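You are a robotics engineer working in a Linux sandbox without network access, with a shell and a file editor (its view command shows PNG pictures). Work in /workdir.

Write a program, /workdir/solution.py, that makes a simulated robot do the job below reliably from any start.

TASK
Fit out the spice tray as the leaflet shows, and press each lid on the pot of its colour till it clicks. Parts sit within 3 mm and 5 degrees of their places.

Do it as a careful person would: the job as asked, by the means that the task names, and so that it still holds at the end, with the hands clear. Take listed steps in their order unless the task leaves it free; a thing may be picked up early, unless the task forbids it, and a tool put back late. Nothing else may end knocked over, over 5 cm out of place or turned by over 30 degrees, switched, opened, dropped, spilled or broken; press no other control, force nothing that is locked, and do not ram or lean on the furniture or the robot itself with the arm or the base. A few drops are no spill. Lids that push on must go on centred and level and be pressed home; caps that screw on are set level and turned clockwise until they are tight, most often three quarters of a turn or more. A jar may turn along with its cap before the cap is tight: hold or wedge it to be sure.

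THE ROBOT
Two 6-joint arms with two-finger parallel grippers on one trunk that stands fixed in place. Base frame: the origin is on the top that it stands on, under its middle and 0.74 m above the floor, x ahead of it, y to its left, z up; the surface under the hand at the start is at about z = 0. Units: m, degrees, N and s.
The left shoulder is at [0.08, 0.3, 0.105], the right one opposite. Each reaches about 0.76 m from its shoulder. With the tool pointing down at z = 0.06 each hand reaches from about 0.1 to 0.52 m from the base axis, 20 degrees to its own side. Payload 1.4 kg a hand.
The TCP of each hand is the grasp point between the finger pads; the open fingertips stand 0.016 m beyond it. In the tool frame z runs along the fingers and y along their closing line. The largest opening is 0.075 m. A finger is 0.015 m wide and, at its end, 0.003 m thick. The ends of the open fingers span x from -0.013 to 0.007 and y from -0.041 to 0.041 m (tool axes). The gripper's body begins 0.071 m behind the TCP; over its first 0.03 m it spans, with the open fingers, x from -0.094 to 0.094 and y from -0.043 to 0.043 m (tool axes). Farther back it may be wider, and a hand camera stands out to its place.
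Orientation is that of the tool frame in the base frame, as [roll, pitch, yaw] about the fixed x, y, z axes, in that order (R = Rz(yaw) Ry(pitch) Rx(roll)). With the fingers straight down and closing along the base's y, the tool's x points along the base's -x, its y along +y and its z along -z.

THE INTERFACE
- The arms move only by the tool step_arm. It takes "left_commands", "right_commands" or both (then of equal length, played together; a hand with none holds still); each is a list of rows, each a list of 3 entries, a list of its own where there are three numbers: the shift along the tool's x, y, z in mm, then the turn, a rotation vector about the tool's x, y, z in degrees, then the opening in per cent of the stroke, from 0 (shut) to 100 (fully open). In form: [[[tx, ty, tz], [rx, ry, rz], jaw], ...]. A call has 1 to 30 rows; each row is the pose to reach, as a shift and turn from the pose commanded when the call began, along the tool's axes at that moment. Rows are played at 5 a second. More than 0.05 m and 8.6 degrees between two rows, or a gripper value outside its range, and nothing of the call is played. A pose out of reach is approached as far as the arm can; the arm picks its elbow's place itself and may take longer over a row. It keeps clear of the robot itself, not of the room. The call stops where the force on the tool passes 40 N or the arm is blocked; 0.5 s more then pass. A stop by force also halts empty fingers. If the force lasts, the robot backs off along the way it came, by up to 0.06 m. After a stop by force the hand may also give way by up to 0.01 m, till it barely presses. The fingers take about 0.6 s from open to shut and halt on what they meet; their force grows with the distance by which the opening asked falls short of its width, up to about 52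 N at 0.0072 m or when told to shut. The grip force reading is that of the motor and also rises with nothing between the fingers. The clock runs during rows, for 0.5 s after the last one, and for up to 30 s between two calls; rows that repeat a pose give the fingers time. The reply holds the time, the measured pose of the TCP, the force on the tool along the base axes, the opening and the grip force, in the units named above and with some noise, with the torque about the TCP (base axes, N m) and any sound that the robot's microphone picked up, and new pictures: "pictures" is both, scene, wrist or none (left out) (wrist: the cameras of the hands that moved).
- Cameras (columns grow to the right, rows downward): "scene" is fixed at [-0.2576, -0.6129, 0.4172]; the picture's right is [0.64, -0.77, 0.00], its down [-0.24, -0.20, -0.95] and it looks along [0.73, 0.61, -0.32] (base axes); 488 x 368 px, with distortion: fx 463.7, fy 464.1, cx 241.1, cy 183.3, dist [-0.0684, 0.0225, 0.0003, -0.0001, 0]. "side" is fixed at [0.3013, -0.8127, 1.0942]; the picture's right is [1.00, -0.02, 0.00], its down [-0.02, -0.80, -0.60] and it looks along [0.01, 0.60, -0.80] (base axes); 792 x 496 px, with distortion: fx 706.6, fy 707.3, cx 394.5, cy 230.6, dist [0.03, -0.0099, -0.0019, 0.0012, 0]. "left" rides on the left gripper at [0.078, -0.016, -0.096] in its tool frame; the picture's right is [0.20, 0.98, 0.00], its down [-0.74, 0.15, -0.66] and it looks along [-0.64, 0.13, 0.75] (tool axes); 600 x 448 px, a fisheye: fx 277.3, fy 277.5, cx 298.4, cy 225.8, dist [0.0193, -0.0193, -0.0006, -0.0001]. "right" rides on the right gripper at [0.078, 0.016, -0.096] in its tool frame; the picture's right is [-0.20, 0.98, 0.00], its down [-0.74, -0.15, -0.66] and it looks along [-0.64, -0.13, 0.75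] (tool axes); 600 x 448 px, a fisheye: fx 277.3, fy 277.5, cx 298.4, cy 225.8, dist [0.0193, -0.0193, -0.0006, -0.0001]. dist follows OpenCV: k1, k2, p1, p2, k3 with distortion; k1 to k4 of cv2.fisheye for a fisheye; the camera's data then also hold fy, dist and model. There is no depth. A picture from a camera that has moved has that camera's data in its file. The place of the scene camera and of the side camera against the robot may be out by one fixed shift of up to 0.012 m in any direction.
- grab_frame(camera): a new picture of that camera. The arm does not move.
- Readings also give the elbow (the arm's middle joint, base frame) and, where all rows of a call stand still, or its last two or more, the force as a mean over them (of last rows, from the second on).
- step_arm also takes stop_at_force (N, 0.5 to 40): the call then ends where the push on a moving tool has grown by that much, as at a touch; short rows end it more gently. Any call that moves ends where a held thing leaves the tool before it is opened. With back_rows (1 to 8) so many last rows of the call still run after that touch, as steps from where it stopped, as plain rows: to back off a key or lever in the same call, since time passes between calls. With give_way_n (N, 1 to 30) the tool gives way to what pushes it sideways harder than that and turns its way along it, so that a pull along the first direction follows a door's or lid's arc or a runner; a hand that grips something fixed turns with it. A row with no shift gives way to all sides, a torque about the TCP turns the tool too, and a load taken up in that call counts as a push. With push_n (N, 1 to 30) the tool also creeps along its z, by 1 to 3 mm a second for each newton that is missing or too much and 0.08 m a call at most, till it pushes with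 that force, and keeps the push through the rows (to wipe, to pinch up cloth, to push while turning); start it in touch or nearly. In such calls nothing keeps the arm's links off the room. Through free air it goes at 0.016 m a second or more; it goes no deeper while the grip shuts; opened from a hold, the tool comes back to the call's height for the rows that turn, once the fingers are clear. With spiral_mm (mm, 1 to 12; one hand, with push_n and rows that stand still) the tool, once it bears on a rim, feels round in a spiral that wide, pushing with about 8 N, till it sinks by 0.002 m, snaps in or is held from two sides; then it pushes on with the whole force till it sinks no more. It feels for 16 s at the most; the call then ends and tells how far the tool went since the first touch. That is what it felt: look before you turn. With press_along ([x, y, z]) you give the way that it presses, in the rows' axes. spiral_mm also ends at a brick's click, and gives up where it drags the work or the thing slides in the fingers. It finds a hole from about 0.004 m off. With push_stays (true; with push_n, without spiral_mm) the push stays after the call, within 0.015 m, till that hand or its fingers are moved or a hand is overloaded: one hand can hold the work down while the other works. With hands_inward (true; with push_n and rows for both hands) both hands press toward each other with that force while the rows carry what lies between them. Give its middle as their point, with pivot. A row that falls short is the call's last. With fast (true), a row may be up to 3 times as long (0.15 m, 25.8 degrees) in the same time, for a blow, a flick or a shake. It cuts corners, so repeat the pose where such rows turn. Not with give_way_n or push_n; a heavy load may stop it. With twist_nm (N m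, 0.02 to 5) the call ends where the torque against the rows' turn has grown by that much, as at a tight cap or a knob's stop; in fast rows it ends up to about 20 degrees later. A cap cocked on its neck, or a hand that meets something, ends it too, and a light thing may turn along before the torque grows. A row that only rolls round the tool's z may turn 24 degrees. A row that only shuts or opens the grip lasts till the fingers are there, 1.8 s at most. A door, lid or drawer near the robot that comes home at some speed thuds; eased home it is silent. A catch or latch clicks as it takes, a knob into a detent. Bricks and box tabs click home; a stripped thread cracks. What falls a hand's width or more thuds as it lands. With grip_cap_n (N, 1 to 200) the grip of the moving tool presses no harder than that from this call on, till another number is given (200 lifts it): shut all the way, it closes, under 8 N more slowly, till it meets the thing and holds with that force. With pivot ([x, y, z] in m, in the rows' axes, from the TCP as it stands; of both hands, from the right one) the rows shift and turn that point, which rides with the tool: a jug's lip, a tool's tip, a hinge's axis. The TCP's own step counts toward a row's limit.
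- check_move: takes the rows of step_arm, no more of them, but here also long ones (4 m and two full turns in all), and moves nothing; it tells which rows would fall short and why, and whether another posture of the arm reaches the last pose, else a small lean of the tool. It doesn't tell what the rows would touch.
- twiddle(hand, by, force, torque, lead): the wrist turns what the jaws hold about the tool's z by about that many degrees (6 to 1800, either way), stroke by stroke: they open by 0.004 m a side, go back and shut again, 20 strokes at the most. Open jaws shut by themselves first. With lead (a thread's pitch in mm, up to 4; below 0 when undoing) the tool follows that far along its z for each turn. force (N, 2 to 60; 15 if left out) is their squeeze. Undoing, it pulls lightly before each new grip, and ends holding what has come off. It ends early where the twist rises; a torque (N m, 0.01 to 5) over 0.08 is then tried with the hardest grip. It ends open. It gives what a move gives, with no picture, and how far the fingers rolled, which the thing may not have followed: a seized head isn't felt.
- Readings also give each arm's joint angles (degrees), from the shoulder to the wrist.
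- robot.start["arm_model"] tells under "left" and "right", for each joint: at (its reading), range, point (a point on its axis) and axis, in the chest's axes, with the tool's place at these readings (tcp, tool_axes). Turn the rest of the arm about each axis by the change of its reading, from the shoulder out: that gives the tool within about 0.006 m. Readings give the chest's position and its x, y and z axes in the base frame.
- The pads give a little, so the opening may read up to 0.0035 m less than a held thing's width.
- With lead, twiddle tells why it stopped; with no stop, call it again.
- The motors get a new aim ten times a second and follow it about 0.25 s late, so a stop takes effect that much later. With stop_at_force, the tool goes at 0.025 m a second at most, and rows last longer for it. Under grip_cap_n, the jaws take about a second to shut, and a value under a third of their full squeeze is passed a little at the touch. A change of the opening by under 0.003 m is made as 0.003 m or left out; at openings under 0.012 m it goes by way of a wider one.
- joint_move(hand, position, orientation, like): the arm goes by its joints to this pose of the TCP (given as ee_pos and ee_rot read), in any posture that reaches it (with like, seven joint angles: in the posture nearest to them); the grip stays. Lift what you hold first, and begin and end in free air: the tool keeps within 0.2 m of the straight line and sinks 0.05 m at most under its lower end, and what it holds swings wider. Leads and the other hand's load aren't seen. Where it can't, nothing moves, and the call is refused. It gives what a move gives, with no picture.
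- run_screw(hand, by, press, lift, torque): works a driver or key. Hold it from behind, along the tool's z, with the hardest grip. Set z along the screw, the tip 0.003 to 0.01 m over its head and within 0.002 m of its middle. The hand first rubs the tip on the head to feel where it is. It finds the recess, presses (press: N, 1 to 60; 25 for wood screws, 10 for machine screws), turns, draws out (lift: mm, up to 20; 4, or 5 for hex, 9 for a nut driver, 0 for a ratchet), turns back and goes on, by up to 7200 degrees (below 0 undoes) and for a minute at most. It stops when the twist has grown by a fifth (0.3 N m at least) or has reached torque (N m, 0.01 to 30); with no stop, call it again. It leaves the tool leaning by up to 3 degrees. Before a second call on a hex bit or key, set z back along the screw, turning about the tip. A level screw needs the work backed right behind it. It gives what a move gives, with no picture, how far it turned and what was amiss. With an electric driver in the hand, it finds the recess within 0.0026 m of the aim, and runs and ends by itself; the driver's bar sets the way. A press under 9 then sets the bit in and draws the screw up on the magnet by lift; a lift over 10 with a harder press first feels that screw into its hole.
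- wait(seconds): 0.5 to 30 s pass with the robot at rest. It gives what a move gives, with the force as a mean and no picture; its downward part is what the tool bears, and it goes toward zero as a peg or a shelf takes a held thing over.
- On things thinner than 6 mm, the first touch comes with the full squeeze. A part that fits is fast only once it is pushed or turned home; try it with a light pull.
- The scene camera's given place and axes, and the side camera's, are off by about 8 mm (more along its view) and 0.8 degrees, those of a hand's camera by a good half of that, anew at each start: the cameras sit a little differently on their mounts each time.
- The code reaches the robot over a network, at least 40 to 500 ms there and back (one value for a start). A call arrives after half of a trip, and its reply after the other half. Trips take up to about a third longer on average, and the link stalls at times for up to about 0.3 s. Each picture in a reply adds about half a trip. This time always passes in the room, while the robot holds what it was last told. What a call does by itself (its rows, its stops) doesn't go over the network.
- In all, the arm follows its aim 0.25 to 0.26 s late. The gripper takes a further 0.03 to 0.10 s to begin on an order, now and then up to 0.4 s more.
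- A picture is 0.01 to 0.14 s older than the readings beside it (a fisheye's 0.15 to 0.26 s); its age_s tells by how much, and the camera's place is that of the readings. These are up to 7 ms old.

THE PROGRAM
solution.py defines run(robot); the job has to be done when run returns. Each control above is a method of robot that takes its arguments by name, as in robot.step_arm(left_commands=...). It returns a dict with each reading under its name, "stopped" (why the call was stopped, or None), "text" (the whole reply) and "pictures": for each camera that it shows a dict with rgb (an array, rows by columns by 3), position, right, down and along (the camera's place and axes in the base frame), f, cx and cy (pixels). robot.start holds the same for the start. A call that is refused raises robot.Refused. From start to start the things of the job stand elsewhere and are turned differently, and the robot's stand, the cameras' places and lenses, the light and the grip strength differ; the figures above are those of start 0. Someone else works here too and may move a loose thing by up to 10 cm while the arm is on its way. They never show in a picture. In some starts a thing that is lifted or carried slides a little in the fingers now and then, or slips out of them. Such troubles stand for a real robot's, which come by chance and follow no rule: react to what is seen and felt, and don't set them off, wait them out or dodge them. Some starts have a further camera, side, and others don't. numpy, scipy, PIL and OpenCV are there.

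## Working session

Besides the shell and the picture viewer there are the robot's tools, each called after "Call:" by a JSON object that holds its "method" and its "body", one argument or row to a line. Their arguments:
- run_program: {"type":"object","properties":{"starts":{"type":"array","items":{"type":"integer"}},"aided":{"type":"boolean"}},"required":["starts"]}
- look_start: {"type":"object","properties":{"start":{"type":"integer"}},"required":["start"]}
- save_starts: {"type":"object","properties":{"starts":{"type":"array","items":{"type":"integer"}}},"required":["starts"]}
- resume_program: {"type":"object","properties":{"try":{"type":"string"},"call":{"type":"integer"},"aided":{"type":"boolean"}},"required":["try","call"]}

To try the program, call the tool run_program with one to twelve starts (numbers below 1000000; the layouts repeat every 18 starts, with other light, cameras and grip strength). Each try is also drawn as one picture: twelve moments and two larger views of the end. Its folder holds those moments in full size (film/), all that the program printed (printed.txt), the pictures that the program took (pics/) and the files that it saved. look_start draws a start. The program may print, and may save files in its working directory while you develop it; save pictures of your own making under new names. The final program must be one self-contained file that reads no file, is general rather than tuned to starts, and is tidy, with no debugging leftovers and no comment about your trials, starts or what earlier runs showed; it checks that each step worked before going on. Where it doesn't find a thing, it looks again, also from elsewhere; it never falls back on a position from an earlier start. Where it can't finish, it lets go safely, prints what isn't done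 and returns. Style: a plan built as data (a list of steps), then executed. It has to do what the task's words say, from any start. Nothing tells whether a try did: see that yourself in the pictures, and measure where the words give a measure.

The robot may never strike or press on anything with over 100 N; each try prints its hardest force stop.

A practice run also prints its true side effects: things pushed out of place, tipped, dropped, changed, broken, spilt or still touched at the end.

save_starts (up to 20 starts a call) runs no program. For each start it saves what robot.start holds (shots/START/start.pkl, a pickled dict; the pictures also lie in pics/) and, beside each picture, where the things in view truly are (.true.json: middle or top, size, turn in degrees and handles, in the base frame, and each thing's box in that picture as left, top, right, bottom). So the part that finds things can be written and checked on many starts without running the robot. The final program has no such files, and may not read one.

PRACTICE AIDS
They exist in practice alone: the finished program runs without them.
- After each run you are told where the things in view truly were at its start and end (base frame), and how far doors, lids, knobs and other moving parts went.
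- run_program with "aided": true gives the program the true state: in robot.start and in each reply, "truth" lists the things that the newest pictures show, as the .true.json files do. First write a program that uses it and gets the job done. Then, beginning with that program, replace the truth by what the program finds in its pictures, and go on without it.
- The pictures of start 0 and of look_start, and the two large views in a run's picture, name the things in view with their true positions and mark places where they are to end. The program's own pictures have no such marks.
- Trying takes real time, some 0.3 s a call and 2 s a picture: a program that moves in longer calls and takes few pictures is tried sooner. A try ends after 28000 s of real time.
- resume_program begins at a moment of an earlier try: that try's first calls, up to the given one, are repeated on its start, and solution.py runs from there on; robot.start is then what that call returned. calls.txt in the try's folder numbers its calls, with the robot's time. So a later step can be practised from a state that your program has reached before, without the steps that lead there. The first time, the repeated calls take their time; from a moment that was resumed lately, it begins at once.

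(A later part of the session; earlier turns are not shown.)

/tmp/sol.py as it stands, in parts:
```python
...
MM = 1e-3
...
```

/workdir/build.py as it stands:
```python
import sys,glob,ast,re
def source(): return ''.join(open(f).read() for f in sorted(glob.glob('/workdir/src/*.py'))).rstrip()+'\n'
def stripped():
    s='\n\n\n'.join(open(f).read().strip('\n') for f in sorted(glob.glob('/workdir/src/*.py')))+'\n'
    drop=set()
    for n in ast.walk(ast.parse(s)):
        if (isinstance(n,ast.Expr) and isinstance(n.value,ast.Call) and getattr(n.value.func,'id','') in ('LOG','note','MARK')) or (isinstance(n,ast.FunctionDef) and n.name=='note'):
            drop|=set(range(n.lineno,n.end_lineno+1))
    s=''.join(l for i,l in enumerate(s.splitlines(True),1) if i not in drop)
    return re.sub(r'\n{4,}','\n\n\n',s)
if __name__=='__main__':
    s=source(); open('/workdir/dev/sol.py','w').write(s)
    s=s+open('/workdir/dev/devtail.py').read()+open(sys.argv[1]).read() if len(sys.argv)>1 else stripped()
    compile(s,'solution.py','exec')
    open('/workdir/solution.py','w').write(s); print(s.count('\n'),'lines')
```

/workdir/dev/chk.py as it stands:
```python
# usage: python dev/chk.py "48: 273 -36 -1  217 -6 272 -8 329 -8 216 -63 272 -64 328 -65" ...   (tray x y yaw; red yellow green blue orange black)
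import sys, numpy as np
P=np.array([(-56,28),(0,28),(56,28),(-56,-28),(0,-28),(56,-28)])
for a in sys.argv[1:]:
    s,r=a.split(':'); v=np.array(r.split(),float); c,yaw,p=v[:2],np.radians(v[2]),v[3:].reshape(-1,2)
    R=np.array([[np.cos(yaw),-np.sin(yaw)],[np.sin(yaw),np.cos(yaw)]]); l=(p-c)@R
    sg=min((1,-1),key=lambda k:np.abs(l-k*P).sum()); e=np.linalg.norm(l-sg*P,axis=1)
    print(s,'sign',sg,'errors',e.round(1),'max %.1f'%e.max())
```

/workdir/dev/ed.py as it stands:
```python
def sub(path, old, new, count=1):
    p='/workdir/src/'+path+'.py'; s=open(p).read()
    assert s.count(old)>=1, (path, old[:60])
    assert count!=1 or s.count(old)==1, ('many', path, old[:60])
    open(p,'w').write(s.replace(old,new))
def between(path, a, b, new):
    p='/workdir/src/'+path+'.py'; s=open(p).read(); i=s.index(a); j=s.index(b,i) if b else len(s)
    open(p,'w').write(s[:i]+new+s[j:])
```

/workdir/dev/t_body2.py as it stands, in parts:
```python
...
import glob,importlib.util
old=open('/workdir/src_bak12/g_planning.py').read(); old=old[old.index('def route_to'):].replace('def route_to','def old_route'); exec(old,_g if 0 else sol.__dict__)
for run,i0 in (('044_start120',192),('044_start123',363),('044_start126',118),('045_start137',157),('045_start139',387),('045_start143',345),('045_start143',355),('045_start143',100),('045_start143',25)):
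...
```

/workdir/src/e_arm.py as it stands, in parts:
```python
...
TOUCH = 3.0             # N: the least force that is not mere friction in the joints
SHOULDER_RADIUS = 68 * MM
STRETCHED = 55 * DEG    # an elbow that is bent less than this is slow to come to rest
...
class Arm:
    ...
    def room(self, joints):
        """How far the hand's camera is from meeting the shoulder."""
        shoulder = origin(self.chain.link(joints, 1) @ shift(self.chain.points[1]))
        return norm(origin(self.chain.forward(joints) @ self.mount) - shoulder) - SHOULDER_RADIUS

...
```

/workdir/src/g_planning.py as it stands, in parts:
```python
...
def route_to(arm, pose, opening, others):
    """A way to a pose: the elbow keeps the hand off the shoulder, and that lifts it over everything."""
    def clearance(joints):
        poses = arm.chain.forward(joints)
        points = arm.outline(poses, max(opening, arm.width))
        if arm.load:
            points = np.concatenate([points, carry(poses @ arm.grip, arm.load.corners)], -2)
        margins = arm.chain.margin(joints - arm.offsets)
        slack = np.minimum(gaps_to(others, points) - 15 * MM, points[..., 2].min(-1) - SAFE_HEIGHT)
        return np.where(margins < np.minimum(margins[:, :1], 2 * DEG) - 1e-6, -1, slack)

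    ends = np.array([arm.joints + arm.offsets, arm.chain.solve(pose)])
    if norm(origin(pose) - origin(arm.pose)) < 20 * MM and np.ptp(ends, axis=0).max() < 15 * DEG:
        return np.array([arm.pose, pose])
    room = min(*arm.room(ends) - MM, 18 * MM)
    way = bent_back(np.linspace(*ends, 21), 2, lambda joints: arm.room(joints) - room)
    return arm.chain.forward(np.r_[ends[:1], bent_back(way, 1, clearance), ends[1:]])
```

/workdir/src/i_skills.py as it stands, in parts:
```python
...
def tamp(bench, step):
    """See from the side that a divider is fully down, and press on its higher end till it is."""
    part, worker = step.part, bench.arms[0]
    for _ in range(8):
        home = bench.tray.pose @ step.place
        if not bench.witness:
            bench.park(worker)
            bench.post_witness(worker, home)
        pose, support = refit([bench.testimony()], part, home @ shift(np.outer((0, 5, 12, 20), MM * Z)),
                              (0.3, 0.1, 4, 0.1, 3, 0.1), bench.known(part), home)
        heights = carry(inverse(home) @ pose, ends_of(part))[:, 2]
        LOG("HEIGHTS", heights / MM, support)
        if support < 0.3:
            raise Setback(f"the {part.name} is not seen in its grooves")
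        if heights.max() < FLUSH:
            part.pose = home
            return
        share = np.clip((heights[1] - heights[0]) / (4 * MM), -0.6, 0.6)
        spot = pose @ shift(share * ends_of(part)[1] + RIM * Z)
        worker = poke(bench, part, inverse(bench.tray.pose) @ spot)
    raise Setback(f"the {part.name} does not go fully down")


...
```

```bash
cd /workdir; cat > /tmp/e.py <<'E'
import sys; sys.path.insert(0,'/workdir/dev')
from ed import *
sub('e_arm','SHOULDER_RADIUS = 68 * MM','SHOULDER_RADIUS = 74 * MM')
sub('g_planning','room = min(*arm.room(ends) - MM, 18 * MM)','room = min(*arm.room(ends) - MM, 12 * MM)')
sub('i_skills','''    part, worker = step.part, bench.arms[0]
    for _ in range(8):''','''    part, worker = step.part, bench.arms[0]
    for _ in range(5):''')
E
python /tmp/e.py; cd dev; cat t_plan.py; (time python t_plan.py 0,1,2,3,4,5,6,7,8 > /tmp/p1.txt 2>&1 &  python t_plan.py 9,10,11,12,13,14,15,16,17 > /tmp/p2.txt 2>&1; wait); cat /tmp/p1.txt /tmp/p2.txt | cut -c1-220
```

```text
from off import *
import time
PLACES={'green':(56,28),'yellow':(0,28),'red':(-56,28),'black':(56,-28),'orange':(0,-28),'blue':(-56,-28)}
for s in map(int,sys.argv[1].split(',')):
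    st=load(s); arms=[Arm(Fake(st),h) for h in ('left','right')]; T=[t for t in map(make,truth(s)) if t]
    tray=[t for t in T if t.kind=='tray'][0]; rack=[t for t in T if t.kind=='long divider'][0].centre*[1,1,0]
    if np.cos(heading(tray.pose[:3,0])+45*DEG)<0: tray.pose=tray.pose@turn(Z,np.pi)
    B=[make_board(280),make_board(200)]; B[0].pose=shift(rack+[-.078,0,0]); B[1].pose=shift(rack+[-.083,-.492,0])
    leaf=make_leaflet(); leaf.pose=shift(rack+[.092,-.23,0])@turn(Z,90*DEG)@turn(X,30*DEG)
    for t in T:
        if t.t['tilt']>5:
            b=B[t.kind=='pot']; d=t.centre-b.centre; e=np.abs(d[:2])-b.corners.max(0)[:2]; out=np.eye(3)[e.argmax()]*np.sign(d[e.argmax()])
            if t.t['tilt']>80: out=rotate(turn(Z,(t.t['yaw']+90)*DEG),X)
            t.pose=shift(t.centre)@turn(np.cross(Z,out),t.t['tilt']*DEG)@shift(-t.middle)
    fix=B+[leaf,make_post([0,0,0],600)]+[make_post(a.chain.base,140) for a in arms]
    order=[t for t in T if t.kind=='long divider']+[t for t in T if t.kind=='short divider']+[t for k in ('pot','lid') for c in COLOURS for t in T if t.kind==k and t.colour==c]
    o=[];t0=time.time()
    for i,t in enumerate(order):
        g=tray.pose@(shift([0,0,.008]) if i==0 else shift([.056*i-.084,0,.008])@turn(Z,np.pi/2) if i<3 else shift(np.r_[PLACES[t.colour],8+37*(t.kind=='lid')]*MM))
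        for k in range(3):
            close=[tray]+[x for x in T if x.placed and 'div' in x.kind]; oth=[x for x in T if x is not t and x not in close]+fix
            G=g@spins(t,36); r=best_grasp(arms,t,(G,np.zeros(len(G))),close,oth,True)
            if r and r.cost<12: o.append('%s:%s%.0f/%.0f'%(t.name[0]+t.name.split()[1][0],r.arm.side[0],np.degrees(np.arctan2(-r.hold[0,2],-r.hold[2,2])),r.cost)); break
            R=resting_goals(arms,t,close+oth); r2=best_grasp(arms,t,R,[],close+oth,False)
            if not r2: o.append(t.name+' STUCK'+(' %.0f'%r.cost if r else '')); break
            c,p=best_puts(r2.arm,t,r2.hold[None],r2.width,R,[],close+oth); p=p[0]; tl=tilt_of(p)/DEG
            o.append('[%s t%d%s %s w%d phi%.0f ->(%.2f,%.2f) %.0f c%.0f]'%(t.name,tilt_of(t.pose)/DEG+.5,' d%.0f'%r.cost if r else '',r2.arm.side[0],r2.width/MM,np.degrees(np.arctan2(-r2.hold[0,2],-r2.hold[2,2])),*origin(p)[:2],tl,r2.cost))
            t.pose=p if tl>80 else shift([*origin(p)[:2],round(t.lowest(p),3)])
        t.pose=g; t.placed=True
    print(s,'%.0fs'%(time.time()-t0),*o)
0 3s ld:l-15/1 sd:l-10/1 sd:l-20/2 gp:r-0/0 yp:r-10/0 rp:r-10/0 bp:r-0/0 op:r-0/1 bp:r-0/1 gl:r-20/4 yl:r-10/2 rl:l-10/2 bl:l-20/3 ol:l-10/2 bl:l-10/2
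1 2s ld:l-15/2 sd:l-15/2 sd:l10/3 gp:l-20/2 yp:r-20/1 rp:r10/2 bp:r-20/1 op:r-10/2 bp:r-10/1 gl:l20/5 yl:l-20/3 rl:r20/4 bl:l-30/5 ol:l-20/3 bl:l-10/2
2 3s ld:l-10/1 sd:l-10/1 sd:l-15/2 gp:r-10/0 [yellow pot t90 r w44 phi-70 ->(0.16,-0.00) 12 c17] yp:r-10/0 rp:r-10/0 bp:r-0/1 op:r-0/1 bp:r-0/1 gl:l-20/3 yl:r-10/2 rl:l-10/2 bl:l10/3 ol:l30/6 bl:l-0/2
3 2s ld:l-10/1 sd:l-5/1 sd:l-10/2 gp:l-20/1 yp:r-50/6 rp:r-20/1 bp:l-30/3 op:l10/1 bp:r-20/2 gl:l-10/2 yl:l-10/2 rl:l-0/1 bl:l10/3 ol:l-10/2 bl:l-10/2
4 2s ld:l-10/1 sd:l-10/1 sd:l-20/2 gp:r-0/0 yp:r-40/4 rp:r-10/0 bp:l40/8 op:r-10/1 bp:r-0/1 gl:l-20/3 yl:r-10/2 rl:l-10/2 bl:l10/3 ol:l30/6 bl:l-0/2
5 4s ld:l-0/1 sd:l-5/1 sd:l-5/1 gp:r-10/0 yp:r-10/0 rp:r-20/1 bp:r-0/1 op:r-10/1 [blue pot t90 d22 r w44 phi70 ->(0.21,-0.11) 24 c10] bp:l-10/1 gl:l-10/2 yl:l-0/2 rl:l-20/4 bl:l-0/2 ol:l-0/1 bl:l-0/1
6 3s ld:l-10/1 sd:l-10/1 sd:l-15/1 gp:r-10/0 yp:r-40/4 rp:r-0/1 bp:r-0/0 op:r-10/1 bp:r50/9 gl:r10/3 yl:r-10/2 rl:l-0/2 bl:l-20/3 ol:l40/7 bl:l-10/2
7 2s ld:l-0/1 sd:l-5/1 sd:l-5/1 gp:l-10/1 yp:r-10/0 rp:l-0/1 bp:r-10/1 op:r-10/1 bp:r-20/2 gl:l-10/2 yl:l-10/2 rl:l-20/4 bl:l-0/2 ol:l40/9 bl:l-40/7
8 3s ld:l-10/1 sd:l-10/1 sd:l-15/2 gp:l40/6 yp:r-10/1 rp:r-0/0 bp:r-10/1 op:r-10/1 bp:r-10/1 gl:l10/3 yl:l10/4 rl:l-0/2 bl:l20/5 ol:l-10/2 bl:l-10/2
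9 3s ld:l-5/1 sd:l-5/1 sd:l-10/2 gp:l-10/0 yp:r-20/1 rp:r-10/1 bp:r-20/1 op:l-10/1 bp:r-10/1 gl:l-10/2 yl:l-20/3 rl:l-10/2 bl:l30/10 ol:l-10/2 bl:l-10/2
10 4s ld:l-5/1 sd:l-10/1 sd:l-15/1 gp:r-10/0 yp:r-10/1 rp:r-0/0 bp:r-0/0 op:r-10/1 bp:r-10/1 gl:l-10/2 yl:l-0/2 rl:l-0/2 bl:l10/3 [orange lid t54 l w44 phi60 ->(0.27,0.12) 30 c16] ol:l-10/2 bl:l-10/2
11 2s ld:l-15/1 sd:l-15/1 sd:l-20/3 gp:r-0/0 yp:r-10/0 rp:r-10/0 bp:r-0/0 op:r-10/1 bp:r-10/1 gl:l-30/5 yl:l-20/3 rl:l-10/2 bl:l-20/3 ol:l-10/2 bl:l30/6
12 3s ld:l-5/1 sd:l-10/1 sd:l-10/1 gp:r-10/0 yp:r-0/0 rp:r-0/0 bp:r-0/0 op:r-10/2 bp:r-10/1 gl:l-10/2 yl:l20/4 rl:l-0/1 bl:l-10/3 ol:l20/5 bl:l30/6
13 4s ld:l-5/1 sd:l-5/1 sd:l-10/1 [green pot t90 r w44 phi-80 ->(0.16,-0.01) 24 c9] gp:r-0/0 [yellow pot t90 r w44 phi-80 ->(0.26,0.17) 24 c12] yp:l-10/1 rp:r30/5 bp:r-0/0 op:r-0/1 [blue pot t90 r w44 phi-100 ->(0.16,-0.
14 4s ld:l-20/2 sd:l-20/2 sd:l-30/4 gp:r-0/0 [yellow pot t90 r w44 phi-70 ->(0.16,-0.00) 12 c17] yp:r-0/0 rp:r-10/0 [black pot t90 r w44 phi-70 ->(0.16,-0.00) 12 c6] bp:r-0/0 op:r-0/1 bp:r-0/1 gl:r-20/4 yl:r-10/2 rl:r-10
15 3s ld:l-10/1 sd:l-10/1 sd:l-20/2 [green pot t90 r w44 phi110 ->(0.18,0.06) 90 c33] gp:l40/7 yp:r-10/0 rp:r-10/0 bp:r-0/0 op:r-0/1 bp:r-10/1 gl:l-20/3 yl:l-20/3 rl:l-10/2 bl:l20/4 ol:l-10/2 bl:l-0/2
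16 3s ld:l15/4 sd:l-25/2 sd:l-30/4 gp:r-10/0 yp:r-10/1 rp:r-0/0 bp:r-0/0 op:r-10/1 bp:r-10/1 gl:r-10/2 yl:r-10/2 rl:l-20/3 bl:r-20/3 ol:l-30/5 bl:l-30/5
17 4s ld:l-0/1 sd:l-5/1 sd:l-10/1 gp:r-10/0 [yellow pot t90 r w44 phi-110 ->(0.23,0.03) 90 c33] [yellow pot t90 l w44 phi40 ->(0.22,-0.04) 0 c3] yp:l-0/0 rp:r-30/3 bp:r-0/1 op:l40/10 bp:r-20/2 gl:l-10/2 yl:l10/4 rl:l-0/2
real	0m24.827s
user	0m23.911s
sys	0m0.138s
```

```bash
cd /workdir && python build.py dev/x_full.py && python dev/lint.py 108; wc -l solution.py src/*; ls runs | tail -12
```

```text
2400 lines
unused top: set()
unused methods/attrs: set() set()
unused in edges {'eye'}
2278 lines
  2400 solution.py
   196 src/a_geometry.py
   250 src/b_shapes.py
   238 src/c_vision.py
   232 src/d_search.py
   246 src/e_arm.py
    51 src/f_calibration.py
   257 src/g_planning.py
   287 src/h_bench.py
   500 src/i_skills.py
    51 src/j_plan.py
  4708 total
044_start123
044_start124
044_start125
044_start126
045_start127
045_start128
045_start129
045_start130
045_start137
045_start139
045_start143
045_start161
```

Call:
{"method": "run_program", "body": {
  "starts": [147,165,131,132,133,134,135,136]
}}

```text
start 147: the program ran to its end; ended at 989 s after 469 calls; force stops 0; side effects: none; picture: runs/046_start147/film.png
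truly, at the start (base frame, m): spice tray middle [0.405, 0.084, 0.018], turned 7.0 degrees; long divider middle [0.446, 0.305, 0.032], turned -90.0 degrees; short divider middle [0.403, 0.305, 0.032], turned -90.0 degrees; short divider middle [0.489, 0.305, 0.032], turned -90.0 degrees; red spice pot middle [0.231, -0.154, 0.021], turned 117.0 degrees; yellow spice pot middle [0.493, -0.074, 0.028], turned -7.0 degrees; green spice pot middle [0.307, -0.16, 0.039], turned 81.0 degrees; blue spice pot middle [0.34, -0.272, 0.039], turned 177.0 degrees; orange spice pot middle [0.302, -0.038, 0.028], turned 104.0 degrees; black spice pot middle [0.23, -0.229, 0.021], turned -12.0 degrees; red pot lid middle [0.362, 0.229, 0.03], turned -94.0 degrees; yellow pot lid middle [0.251, 0.235, 0.03], turned 47.0 degrees; green pot lid middle [0.325, 0.303, 0.03], turned -76.0 degrees; blue pot lid middle [0.324, 0.394, 0.03], turned 6.0 degrees; orange pot lid middle [0.262, 0.381, 0.03], turned -90.0 degrees; black pot lid middle [0.262, 0.305, 0.03], turned -90.0 degrees
truly, at the end (base frame, m): spice tray middle [0.31, 0.088, 0.018], turned 7.0 degrees; long divider middle [0.31, 0.088, 0.022], turned -173.0 degrees; short divider middle [0.338, 0.092, 0.022], turned 97.0 degrees; short divider middle [0.282, 0.085, 0.022], turned 97.0 degrees; red spice pot middle [0.25, 0.109, 0.029], turned 118.0 degrees; yellow spice pot middle [0.307, 0.116, 0.029], turned 29.0 degrees; green spice pot middle [0.362, 0.123, 0.029], turned 114.0 degrees; blue spice pot middle [0.258, 0.054, 0.029], turned -61.0 degrees; orange spice pot middle [0.314, 0.061, 0.029], turned 43.0 degrees; black spice pot middle [0.368, 0.068, 0.029], turned 55.0 degrees; red pot lid middle [0.25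, 0.109, 0.056], turned -145.0 degrees; yellow pot lid middle [0.307, 0.116, 0.056], turned 30.0 degrees; green pot lid middle [0.362, 0.123, 0.056], turned -173.0 degrees; blue pot lid middle [0.258, 0.054, 0.056], turned -68.0 degrees; orange pot lid middle [0.314, 0.061, 0.056], turned -90.0 degrees; black pot lid middle [0.368, 0.069, 0.057], turned -114.0 degrees
setback: the tray has been moved meanwhile
all steps are done

start 165: the program ran to its end; ended at 1080 s after 508 calls; force stops 0; side effects: none; picture: runs/046_start165/film.png
truly, at the start (base frame, m): spice tray middle [0.405, 0.084, 0.018], turned 7.0 degrees; long divider middle [0.446, 0.305, 0.032], turned -90.0 degrees; short divider middle [0.403, 0.305, 0.032], turned -90.0 degrees; short divider middle [0.489, 0.305, 0.032], turned -90.0 degrees; red spice pot middle [0.231, -0.154, 0.021], turned 117.0 degrees; yellow spice pot middle [0.493, -0.074, 0.028], turned -7.0 degrees; green spice pot middle [0.307, -0.16, 0.039], turned 81.0 degrees; blue spice pot middle [0.34, -0.272, 0.039], turned 177.0 degrees; orange spice pot middle [0.302, -0.038, 0.028], turned 104.0 degrees; black spice pot middle [0.23, -0.229, 0.021], turned -12.0 degrees; red pot lid middle [0.362, 0.229, 0.03], turned -94.0 degrees; yellow pot lid middle [0.251, 0.235, 0.03], turned 47.0 degrees; green pot lid middle [0.325, 0.303, 0.03], turned -76.0 degrees; blue pot lid middle [0.324, 0.394, 0.03], turned 6.0 degrees; orange pot lid middle [0.262, 0.381, 0.03], turned -90.0 degrees; black pot lid middle [0.262, 0.305, 0.03], turned -90.0 degrees
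truly, at the end (base frame, m): spice tray middle [0.405, 0.084, 0.018], turned 6.0 degrees; long divider middle [0.405, 0.084, 0.022], turned -174.0 degrees; short divider middle [0.433, 0.087, 0.022], turned -83.0 degrees; short divider middle [0.377, 0.081, 0.022], turned 97.0 degrees; red spice pot middle [0.346, 0.105, 0.029], turned 130.0 degrees; yellow spice pot middle [0.402, 0.112, 0.029], turned 26.0 degrees; green spice pot middle [0.457, 0.117, 0.029], turned 106.0 degrees; blue spice pot middle [0.353, 0.05, 0.029], turned -131.0 degrees; orange spice pot middle [0.408, 0.057, 0.029], turned 40.0 degrees; black spice pot middle [0.464, 0.063, 0.029], turned 10.0 degrees; red pot lid middle [0.346, 0.105, 0.056], turned -66.0 degrees; yellow pot lid middle [0.402, 0.112, 0.056], turned 48.0 degrees; green pot lid middle [0.457, 0.117, 0.056], turned -126.0 degrees; blue pot lid middle [0.353, 0.05, 0.056], turned -27.0 degrees; orange pot lid middle [0.408, 0.057, 0.056], turned -142.0 degrees; black pot lid middle [0.464, 0.063, 0.056], turned -142.0 degrees
setback: the black pot is not where it was
setback: the green lid is not held as it has to be
all steps are done

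start 131: the program ran to its end; ended at 895 s after 442 calls; force stops 0; side effects: none; picture: runs/046_start131/film.png
truly, at the start (base frame, m): spice tray middle [0.315, 0.066, 0.018], turned -98.0 degrees; long divider middle [0.446, 0.305, 0.032], turned -90.0 degrees; short divider middle [0.403, 0.305, 0.032], turned -90.0 degrees; short divider middle [0.489, 0.305, 0.032], turned -90.0 degrees; red spice pot middle [0.336, -0.185, 0.039], turned 151.0 degrees; yellow spice pot middle [0.459, -0.137, 0.021], turned 74.0 degrees; green spice pot middle [0.3, -0.108, 0.039], turned 75.0 degrees; blue spice pot middle [0.319, -0.354, 0.022], turned 176.0 degrees; orange spice pot middle [0.424, -0.216, 0.039], turned 15.0 degrees; black spice pot middle [0.205, -0.144, 0.028], turned 91.0 degrees; red pot lid middle [0.467, 0.169, 0.019], turned 150.0 degrees; yellow pot lid middle [0.272, 0.216, 0.03], turned 88.0 degrees; green pot lid middle [0.338, 0.305, 0.03], turned -90.0 degrees; blue pot lid middle [0.362, 0.411, 0.03], turned 89.0 degrees; orange pot lid middle [0.272, 0.42, 0.03], turned 11.0 degrees; black pot lid middle [0.262, 0.305, 0.03], turned -90.0 degrees
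truly, at the end (base frame, m): spice tray middle [0.315, 0.066, 0.018], turned -98.0 degrees; long divider middle [0.315, 0.066, 0.022], turned 82.0 degrees; short divider middle [0.311, 0.038, 0.022], turned 172.0 degrees; short divider middle [0.319, 0.094, 0.022], turned 172.0 degrees; red spice pot middle [0.351, 0.117, 0.029], turned -174.0 degrees; yellow spice pot middle [0.343, 0.062, 0.029], turned 95.0 degrees; green spice pot middle [0.336, 0.006, 0.029], turned 66.0 degrees; blue spice pot middle [0.295, 0.125, 0.029], turned 66.0 degrees; orange spice pot middle [0.287, 0.07, 0.029], turned 32.0 degrees; black spice pot middle [0.279, 0.015, 0.029], turned 68.0 degrees; red pot lid middle [0.351, 0.117, 0.056], turned 180.0 degrees; yellow pot lid middle [0.343, 0.062, 0.056], turned 70.0 degrees; green pot lid middle [0.336, 0.006, 0.056], turned 142.0 degrees; blue pot lid middle [0.295, 0.125, 0.056], turned 33.0 degrees; orange pot lid middle [0.287, 0.07, 0.056], turned -72.0 degrees; black pot lid middle [0.279, 0.015, 0.056], turned -147.0 degrees
all steps are done

start 132: the program ran to its end; ended at 838 s after 445 calls; force stops 0; side effects: none; picture: runs/046_start132/film.png
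truly, at the start (base frame, m): spice tray middle [0.295, -0.042, 0.018], turned 170.0 degrees; long divider middle [0.446, 0.205, 0.032], turned -90.0 degrees; short divider middle [0.403, 0.205, 0.032], turned -90.0 degrees; short divider middle [0.489, 0.205, 0.032], turned -90.0 degrees; red spice pot middle [0.443, -0.209, 0.039], turned 35.0 degrees; yellow spice pot middle [0.492, -0.287, 0.028], turned 104.0 degrees; green spice pot middle [0.228, -0.244, 0.021], turned 110.0 degrees; blue spice pot middle [0.403, -0.457, 0.022], turned 2.0 degrees; orange spice pot middle [0.327, -0.183, 0.039], turned 110.0 degrees; black spice pot middle [0.369, -0.28, 0.039], turned -171.0 degrees; red pot lid middle [0.334, 0.182, 0.03], turned -69.0 degrees; yellow pot lid middle [0.266, 0.088, 0.03], turned -90.0 degrees; green pot lid middle [0.471, 0.07, 0.02], turned 115.0 degrees; blue pot lid middle [0.357, 0.323, 0.03], turned 8.0 degrees; orange pot lid middle [0.261, 0.336, 0.022], turned -3.0 degrees; black pot lid middle [0.236, 0.226, 0.03], turned -72.0 degrees
truly, at the end (base frame, m): spice tray middle [0.295, -0.043, 0.018], turned 170.0 degrees; long divider middle [0.295, -0.043, 0.022], turned -10.0 degrees; short divider middle [0.323, -0.048, 0.022], turned -101.0 degrees; short divider middle [0.268, -0.038, 0.022], turned -100.0 degrees; red spice pot middle [0.245, -0.005, 0.029], turned -152.0 degrees; yellow spice pot middle [0.301, -0.015, 0.029], turned 131.0 degrees; green spice pot middle [0.355, -0.026, 0.029], turned -167.0 degrees; blue spice pot middle [0.236, -0.06, 0.029], turned -80.0 degrees; orange spice pot middle [0.291, -0.07, 0.029], turned -148.0 degrees; black spice pot middle [0.344, -0.08, 0.029], turned -114.0 degrees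; red pot lid middle [0.245, -0.005, 0.056], turned -174.0 degrees; yellow pot lid middle [0.301, -0.015, 0.056], turned -100.0 degrees; green pot lid middle [0.355, -0.026, 0.056], turned 166.0 degrees; blue pot lid middle [0.236, -0.06, 0.056], turned -47.0 degrees; orange pot lid middle [0.291, -0.07, 0.056], turned -83.0 degrees; black pot lid middle [0.344, -0.08, 0.056], turned -127.0 degrees
setback: the right arm was stopped: stopped in row 4 (right hand): the held thing left the tool; the commanded pose is now the measured one
all steps are done

start 133: the program ran to its end; ended at 970 s after 506 calls; force stops 0; side effects: none; picture: runs/046_start133/film.png
truly, at the start (base frame, m): spice tray middle [0.33, 0.062, 0.018], turned -101.0 degrees; long divider middle [0.446, 0.305, 0.032], turned -90.0 degrees; short divider middle [0.403, 0.305, 0.032], turned -90.0 degrees; short divider middle [0.489, 0.305, 0.032], turned -90.0 degrees; red spice pot middle [0.241, -0.12, 0.028], turned -146.0 degrees; yellow spice pot middle [0.419, -0.286, 0.039], turned 11.0 degrees; green spice pot middle [0.455, -0.041, 0.028], turned -27.0 degrees; blue spice pot middle [0.286, -0.298, 0.039], turned 167.0 degrees; orange spice pot middle [0.301, -0.204, 0.039], turned 94.0 degrees; black spice pot middle [0.421, -0.128, 0.039], turned -48.0 degrees; red pot lid middle [0.469, 0.17, 0.019], turned 39.0 degrees; yellow pot lid middle [0.25, 0.208, 0.03], turned 79.0 degrees; green pot lid middle [0.322, 0.32, 0.03], turned 87.0 degrees; blue pot lid middle [0.31, 0.436, 0.021], turned -155.0 degrees; orange pot lid middle [0.216, 0.389, 0.021], turned -106.0 degrees; black pot lid middle [0.253, 0.277, 0.03], turned -25.0 degrees
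truly, at the end (base frame, m): spice tray middle [0.33, 0.062, 0.018], turned -101.0 degrees; long divider middle [0.33, 0.062, 0.022], turned 79.0 degrees; short divider middle [0.325, 0.034, 0.022], turned 169.0 degrees; short divider middle [0.335, 0.089, 0.022], turned 169.0 degrees; red spice pot middle [0.368, 0.111, 0.029], turned -121.0 degrees; yellow spice pot middle [0.358, 0.058, 0.029], turned 50.0 degrees; green spice pot middle [0.346, 0.002, 0.029], turned -80.0 degrees; blue spice pot middle [0.314, 0.122, 0.029], turned -162.0 degrees; orange spice pot middle [0.303, 0.068, 0.029], turned 101.0 degrees; black spice pot middle [0.293, 0.013, 0.029], turned -58.0 degrees; red pot lid middle [0.368, 0.111, 0.056], turned 57.0 degrees; yellow pot lid middle [0.358, 0.058, 0.056], turned 60.0 degrees; green pot lid middle [0.346, 0.002, 0.056], turned 43.0 degrees; blue pot lid middle [0.314, 0.122, 0.056], turned 117.0 degrees; orange pot lid middle [0.303, 0.068, 0.056], turned 33.0 degrees; black pot lid middle [0.293, 0.013, 0.056], turned -166.0 degrees
all steps are done

start 134: the program ran to its end; ended at 901 s after 524 calls; force stops 0; side effects: none; picture: runs/046_start134/film.png
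truly, at the start (base frame, m): spice tray middle [0.357, -0.016, 0.018], turned -6.0 degrees; long divider middle [0.446, 0.205, 0.032], turned -90.0 degrees; short divider middle [0.403, 0.205, 0.032], turned -90.0 degrees; short divider middle [0.489, 0.205, 0.032], turned -90.0 degrees; red spice pot middle [0.369, -0.306, 0.039], turned -98.0 degrees; yellow spice pot middle [0.342, -0.383, 0.039], turned 5.0 degrees; green spice pot middle [0.223, -0.159, 0.022], turned 81.0 degrees; blue spice pot middle [0.256, -0.362, 0.039], turned 142.0 degrees; orange spice pot middle [0.476, -0.193, 0.039], turned 45.0 degrees; black spice pot middle [0.445, -0.319, 0.039], turned -59.0 degrees; red pot lid middle [0.316, 0.102, 0.03], turned -107.0 degrees; yellow pot lid middle [0.217, 0.124, 0.021], turned 84.0 degrees; green pot lid middle [0.296, 0.221, 0.03], turned -80.0 degrees; blue pot lid middle [0.338, 0.281, 0.03], turned -90.0 degrees; orange pot lid middle [0.262, 0.281, 0.03], turned -90.0 degrees; black pot lid middle [0.216, 0.19, 0.021], turned -105.0 degrees
truly, at the end (base frame, m): spice tray middle [0.357, -0.017, 0.018], turned -6.0 degrees; long divider middle [0.357, -0.017, 0.022], turned -6.0 degrees; short divider middle [0.385, -0.02, 0.022], turned -96.0 degrees; short divider middle [0.33, -0.014, 0.022], turned -96.0 degrees; red spice pot middle [0.305, 0.016, 0.029], turned -84.0 degrees; yellow spice pot middle [0.36, 0.012, 0.029], turned -5.0 degrees; green spice pot middle [0.415, 0.005, 0.029], turned 112.0 degrees; blue spice pot middle [0.299, -0.038, 0.029], turned -101.0 degrees; orange spice pot middle [0.355, -0.044, 0.029], turned 63.0 degrees; black spice pot middle [0.41, -0.051, 0.029], turned 50.0 degrees; red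 pot lid middle [0.305, 0.016, 0.056], turned -77.0 degrees; yellow pot lid middle [0.36, 0.012, 0.056], turned 157.0 degrees; green pot lid middle [0.415, 0.005, 0.056], turned 162.0 degrees; blue pot lid middle [0.299, -0.038, 0.056], turned -147.0 degrees; orange pot lid middle [0.355, -0.044, 0.056], turned -129.0 degrees; black pot lid middle [0.41, -0.051, 0.056], turned 84.0 degrees
setback: the blue pot is not where it was
setback: the green lid is not held as it has to be
all steps are done

start 135: the program ran to its end; ended at 1162 s after 507 calls; force stops 0; side effects: none; picture: runs/046_start135/film.png
truly, at the start (base frame, m): spice tray middle [0.373, 0.044, 0.018], turned -176.0 degrees; long divider middle [0.446, 0.305, 0.032], turned -90.0 degrees; short divider middle [0.403, 0.305, 0.032], turned -90.0 degrees; short divider middle [0.489, 0.305, 0.032], turned -90.0 degrees; red spice pot middle [0.302, -0.199, 0.039], turned -168.0 degrees; yellow spice pot middle [0.504, -0.278, 0.021], turned -10.0 degrees; green spice pot middle [0.231, -0.076, 0.021], turned 4.0 degrees; blue spice pot middle [0.31, -0.289, 0.039], turned -162.0 degrees; orange spice pot middle [0.295, -0.093, 0.039], turned -3.0 degrees; black spice pot middle [0.433, -0.207, 0.039], turned -145.0 degrees; red pot lid middle [0.341, 0.16, 0.012], turned -4.0 degrees; yellow pot lid middle [0.412, 0.165, 0.016], turned 86.0 degrees; green pot lid middle [0.349, 0.245, 0.03], turned 44.0 degrees; blue pot lid middle [0.382, 0.405, 0.03], turned -117.0 degrees; orange pot lid middle [0.284, 0.412, 0.03], turned 89.0 degrees; black pot lid middle [0.217, 0.231, 0.022], turned -106.0 degrees
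truly, at the end (base frame, m): spice tray middle [0.373, 0.044, 0.018], turned -176.0 degrees; long divider middle [0.373, 0.044, 0.022], turned -176.0 degrees; short divider middle [0.401, 0.046, 0.022], turned 94.0 degrees; short divider middle [0.345, 0.042, 0.022], turned 94.0 degrees; red spice pot middle [0.315, 0.069, 0.029], turned -155.0 degrees; yellow spice pot middle [0.371, 0.072, 0.029], turned 30.0 degrees; green spice pot middle [0.427, 0.075, 0.029], turned 9.0 degrees; blue spice pot middle [0.318, 0.013, 0.029], turned -43.0 degrees; orange spice pot middle [0.375, 0.017, 0.029], turned 17.0 degrees; black spice pot middle [0.429, 0.021, 0.029], turned -107.0 degrees; red pot lid middle [0.315, 0.069, 0.056], turned 28.0 degrees; yellow pot lid middle [0.371, 0.072, 0.056], turned 43.0 degrees; green pot lid middle [0.427, 0.075, 0.056], turned 20.0 degrees; blue pot lid middle [0.318, 0.013, 0.056], turned -156.0 degrees; orange pot lid middle [0.375, 0.017, 0.056], turned 12.0 degrees; black pot lid middle [0.429, 0.021, 0.056], turned 133.0 degrees
setback: the blue pot is not where it was
setback: the hand does not get to the black lid
all steps are done

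start 136: the program ran to its end; ended at 892 s after 461 calls; force stops 0; side effects: none; picture: runs/046_start136/film.png
truly, at the start (base frame, m): spice tray middle [0.28, -0.041, 0.018], turned 3.0 degrees; long divider middle [0.446, 0.205, 0.032], turned -90.0 degrees; short divider middle [0.403, 0.205, 0.032], turned -90.0 degrees; short divider middle [0.489, 0.205, 0.032], turned -90.0 degrees; red spice pot middle [0.413, -0.235, 0.039], turned 176.0 degrees; yellow spice pot middle [0.507, -0.384, 0.021], turned 28.0 degrees; green spice pot middle [0.407, -0.301, 0.039], turned 178.0 degrees; blue spice pot middle [0.345, -0.39, 0.039], turned 165.0 degrees; orange spice pot middle [0.231, -0.169, 0.021], turned 146.0 degrees; black spice pot middle [0.234, -0.268, 0.021], turned 104.0 degrees; red pot lid middle [0.379, 0.103, 0.03], turned -101.0 degrees; yellow pot lid middle [0.29, 0.106, 0.03], turned 115.0 degrees; green pot lid middle [0.338, 0.205, 0.03], turned -90.0 degrees; blue pot lid middle [0.302, 0.283, 0.03], turned -168.0 degrees; orange pot lid middle [0.218, 0.331, 0.021], turned -104.0 degrees; black pot lid middle [0.23, 0.198, 0.03], turned 46.0 degrees
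truly, at the end (base frame, m): spice tray middle [0.28, -0.042, 0.018], turned 3.0 degrees; long divider middle [0.28, -0.042, 0.022], turned 3.0 degrees; short divider middle [0.308, -0.041, 0.022], turned -87.0 degrees; short divider middle [0.252, -0.044, 0.022], turned -87.0 degrees; red spice pot middle [0.222, -0.017, 0.029], turned -113.0 degrees; yellow spice pot middle [0.278, -0.014, 0.029], turned 82.0 degrees; green spice pot middle [0.334, -0.012, 0.029], turned -132.0 degrees; blue spice pot middle [0.225, -0.072, 0.029], turned -44.0 degrees; orange spice pot middle [0.28, -0.07, 0.029], turned -114.0 degrees; black spice pot middle [0.337, -0.067, 0.029], turned -166.0 degrees; red pot lid middle [0.222, -0.017, 0.056], turned -130.0 degrees; yellow pot lid middle [0.278, -0.014, 0.056], turned 103.0 degrees; green pot lid middle [0.334, -0.012, 0.056], turned -169.0 degrees; blue pot lid middle [0.225, -0.072, 0.056], turned 126.0 degrees; orange pot lid middle [0.28, -0.07, 0.056], turned 121.0 degrees; black pot lid middle [0.337, -0.067, 0.056], turned 1.0 degrees
setback: the yellow pot is not where it was
all steps are done
```

```bash
cd /workdir && python dev/chk.py "147: 310 88 7 250 109 307 116 362 123 258 54 314 61 368 68" "165: 405 84 6 346 105 402 112 457 117 353 50 408 57 464 63" "131: 315 66 -98 351 117 343 62 336 6 295 125 287 70 279 15" "132: 295 -43 170 245 -5 301 -15 355 -26 236 -60 291 -70 344 -80" "133: 330 62 -101 368 111 358 58 346 2 314 122 303 68 293 13" "134: 357 -17 -6 305 16 360 12 415 5 299 -38 355 -44 410 -51" "135: 373 44 -176 315 69 371 72 427 75 318 13 375 17 429 21" "136: 280 -42 3 222 -17 278 -14 334 -12 225 -72 280 -70 337 -67"; sed -i 's/045_/046_/' /tmp/st.py; python /tmp/st.py | tail -20
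```

```text
147 sign 1 errors [1.  0.5 0.4 0.6 1.  1.4] max 1.4
165 sign 1 errors [1.1 0.2 1.  0.8 0.8 1.1] max 1.1
131 sign 1 errors [0.7 0.3 1.2 0.4 0.3 0.7] max 1.2
132 sign -1 errors [0.8 1.2 0.9 1.3 1.  1.3] max 1.3
133 sign 1 errors [0.7 1.4 0.9 0.9 0.8 1.3] max 1.4
134 sign 1 errors [1.  1.2 0.6 1.2 1.3 0.4] max 1.3
135 sign -1 errors [1.  0.1 0.8 1.4 0.9 2.1] max 2.1
136 sign 1 errors [0.6 0.5 1.  1.  1.5 0.4] max 1.5
50 first try 47
046_start132 black l [-0.1  0.8] 0.61 True leaps 1 / 3 [[0.8, 0.2, 1.4, -0.7]]
046_start132 orange l [-0.8  1.8] 0.23 True leaps 0 / 3 [[-1.4, -0.3, 1.2, 0.0]]
046_start134 black l [0.3 0.4] 0.97 True leaps 1 / 5 [[1.0, -0.6, 1.9, -0.5]]
046_start135 blue l [-0.3  0.1] 0.92 True leaps 1 / 4 [[-0.1, 0.4, 1.1, 0.0]]
046_start136 black l [-0.1  0.5] 0.71 False leaps 0 / 4 [[-2.5, 0.3, 5.2, -1.8]]
046_start136 black l [0.1 0.1] 0.72 True leaps 1 / 4 [[-0.4, -0.1, 0.2, 0.1]]
046_start147 black l [0.4 0.5] 0.8 False leaps 0 / 7 [[-2.5, 0.1, 2.4, -0.1]]
046_start165 black l [ 0.1 -0.2] 0.67 False leaps 0 / 5 [[-1.3, 1.0, 4.2, -0.0]]
046_start165 blue l [0.3 0.5] 1.01 True leaps 1 / 4 [[-0.4, 0.6, 0.3, 0.2]]
[[-1.416 -0.924 -0.732 -1.908]
 [-0.9   -0.54   0.16  -0.9  ]
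 [-0.2    0.1    0.8   -0.1  ]
 [ 0.5    0.6    1.6    0.3  ]
 [ 0.816  0.916  2.308  1.616]]
[0.5828 0.708  0.765  0.905 ]
```

View /workdir/runs/046_start147/film.png

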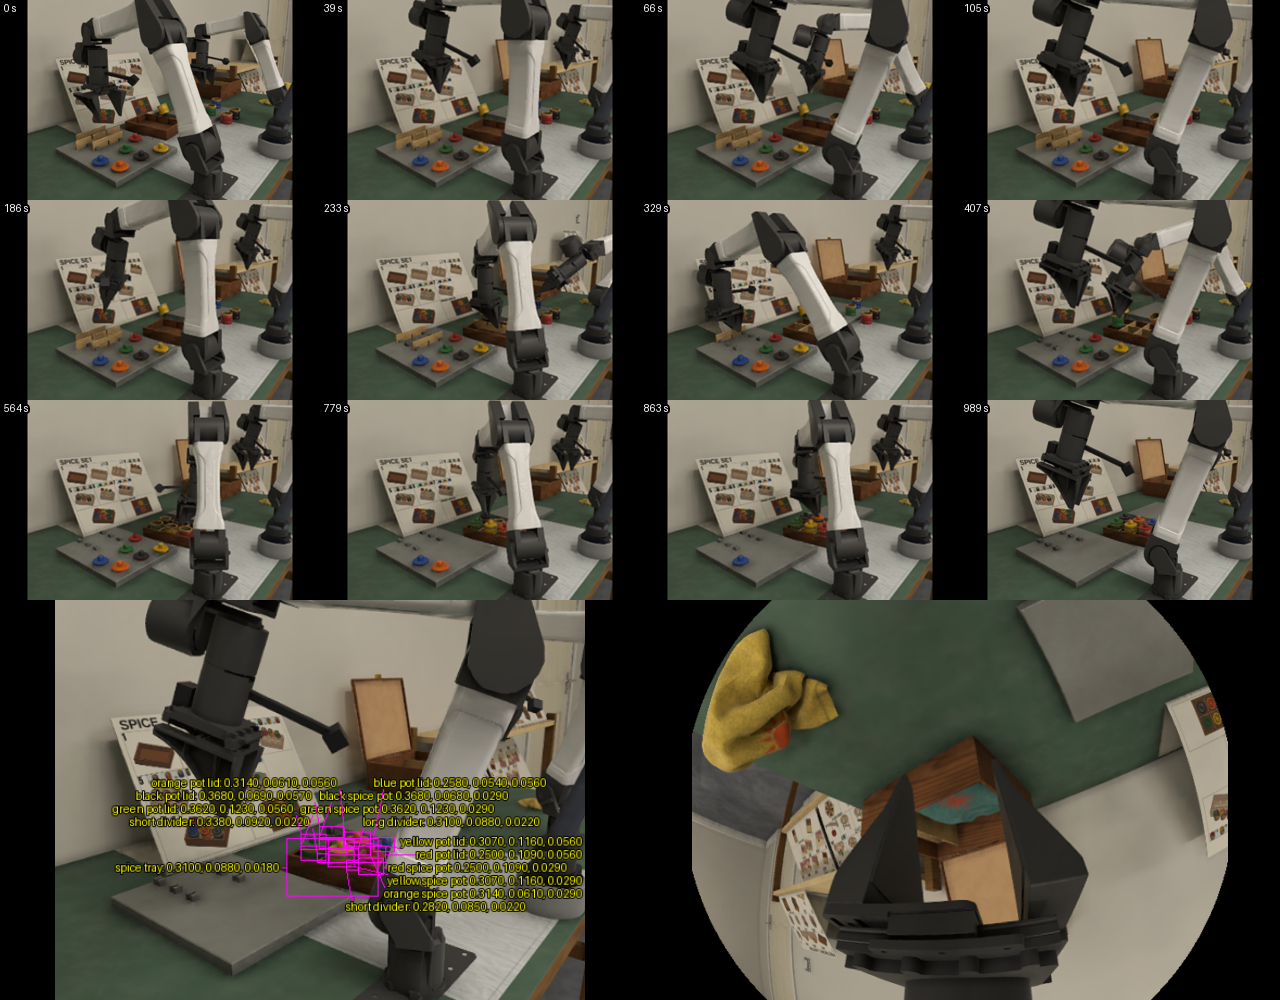

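```bash
cd /workdir && cat /tmp/st.py; grep -n "black lid" runs/046_start147/dev.txt | head -20; ls runs/046_start147
```

```text
import glob,re,numpy as np
rows=[]
for d in sorted(glob.glob('runs/046_start*')):
    L=open(d+'/dev.txt').read().splitlines(); cur=None
    for i,l in enumerate(L):
        m=re.search(r'placed (\w+) pot (\w) moved \[(.*?)\].*\[([\d. ]+)\]',l)
        if m and i>1 and 'lid' in L[i-2] and 'load' in L[i-2]:
            cur=dict(run=d[5:],col=m[1],arm=m[2],mv=np.array(m[3].split(),float)[:2],sup=float(m[4].split()[0]),land=[],leaps=0,looks=0,ok=False); rows.append(cur); continue
        if cur:
            if ' load ' in l:
                v=np.array(re.search(r'moved \[(.*?)\]',l)[1].split(),float); cur['looks']+=1; cur['leaps']+= abs(v[4])>4
            if 'press 2 ' in l and i+3<len(L) and 'measure' in L[i+3]:
                cur['land'].append(np.array(re.search(r'measure \[(.*?)\]',L[i+3])[1].split(),float)[[0,1,2,4]].round(1).tolist())
            if re.search(r'press 2[16]',l) and 'True' in l: cur['ok']=True; cur=None
            elif 'SETBACK' in l: cur=None
print(len(rows),'first try',sum(r['ok'] and len(r['land'])==1 for r in rows))
for r in rows:
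    if len(r['land'])!=1 or not r['ok'] or r['sup']<.4 or r['leaps']: print(r['run'],r['col'],r['arm'],r['mv'],r['sup'],r['ok'],'leaps',r['leaps'],'/',r['looks'],r['land'])
z=np.array([r['land'][-1] for r in rows if r['ok'] and r['land']]); print(np.percentile(z,[2,10,50,90,98],axis=0))
print(np.percentile([r['sup'] for r in rows],[2,10,25,50]))
22:[42 t141] stock black lid [269. 310.  29.] tilt 1 [0.58]
373:[338 t0] plan black lid ('left', np.float64(2.2))
374:[339 t755] confirm black lid l moved [ 1.8 -0.5 -1.5 -0.   0.9  0.1] z 16.1 tilt 1.5 [0.71 0.61]
375:[340 t757] confirm black lid l moved [-0.  -0.7  0.4 -0.2  0.5  0.1] z 16.5 tilt 2.0 [0.59 0.52]
377:[343 t762] load black lid l moved [ 0.3 -0.   0.3  0.  -0.5 -0. ] z 49.1 tilt 1.7 [0.82 0.82]
380:[344 t765] load black lid l moved [-0.  0. -0. -0.  0.  0.] z 87.9 tilt 0.3 [0.5  0.54]
383:[345 t768] load black lid l moved [ 0.  0. -0. -0.  0.  0.] z 75.9 tilt 0.3 [0.5  0.58]
387:[346 t772] load black lid l moved [-2.1 -0.1  2.4  0.   1.2 -0. ] z 56.9 tilt 2.0 [0.61 0.61]
390:[349 t776] load black lid l moved [ 0.   0.1 -0.  -0.   0.   0. ] z 54.4 tilt 0.1 [0.62 0.63]
394:[351 t780] load black lid l moved [ 0.  0.  0. -0. -0.  0.] z 48.5 tilt 0.2 [0.51 0.61]
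399:[354 t788] load black lid l moved [ 0.  0. -0. -0. -0.  0.] z 58.5 tilt 0.1 [0.33 0.57]
403:[357 t793] placed black lid l moved [ 0.4 -0.3  0.   0.  -0.  -0. ] z 46.0 tilt 0.1 [0.63]
404:[357 t793] MISS black lid [-1.44 -1.28  0.  ] [ 0.  -0.2  1.3]
407:[363 t802] placed black lid l moved [ 0.7 -0.8  0.   0.   0.  -0. ] z 45.8 tilt 0.2 [0.6]
408:[363 t802] MISS black lid [-1.41 -1.27  0.  ] [-0.2  0.3  1.7]
411:[368 t810] placed black lid l moved [-0.3 -1.   0.   0.   0.  -0. ] z 45.9 tilt 0.1 [0.49]
412:[368 t810] MISS black lid [-1.02 -0.7   0.  ] [ 0.6 -0.4  3. ]
415:[373 t817] placed black lid l moved [-1.  -1.6  0.   0.   0.   0. ] z 45.9 tilt 0.1 [0.5]
416:[373 t817] MISS black lid [-1.05 -0.76  0.  ] [ 0.5 -1.   3.1]
419:[381 t828] placed black lid l moved [-0.5 -2.   0.   0.   0.  -0. ] z 46.0 tilt 0.1 [0.45]
calls.txt
ck_s0_42.pk
ck_s10_221.pk
ck_s11_240.pk
ck_s12_256.pk
ck_s13_283.pk
ck_s14_311.pk
ck_s15_336.pk
ck_s16_388.pk
ck_s17_416.pk
ck_s18_441.pk
ck_s19_444.pk
ck_s1_75.pk
ck_s20_447.pk
ck_s21_450.pk
ck_s22_462.pk
ck_s23_465.pk
ck_s24_468.pk
ck_s2_76.pk
ck_s3_106.pk
ck_s4_107.pk
ck_s5_142.pk
ck_s6_143.pk
ck_s7_165.pk
ck_s8_185.pk
ck_s9_203.pk
dev.txt
film
film.png
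fits.pk
log.pk
pics
printed.txt
solution.py
```

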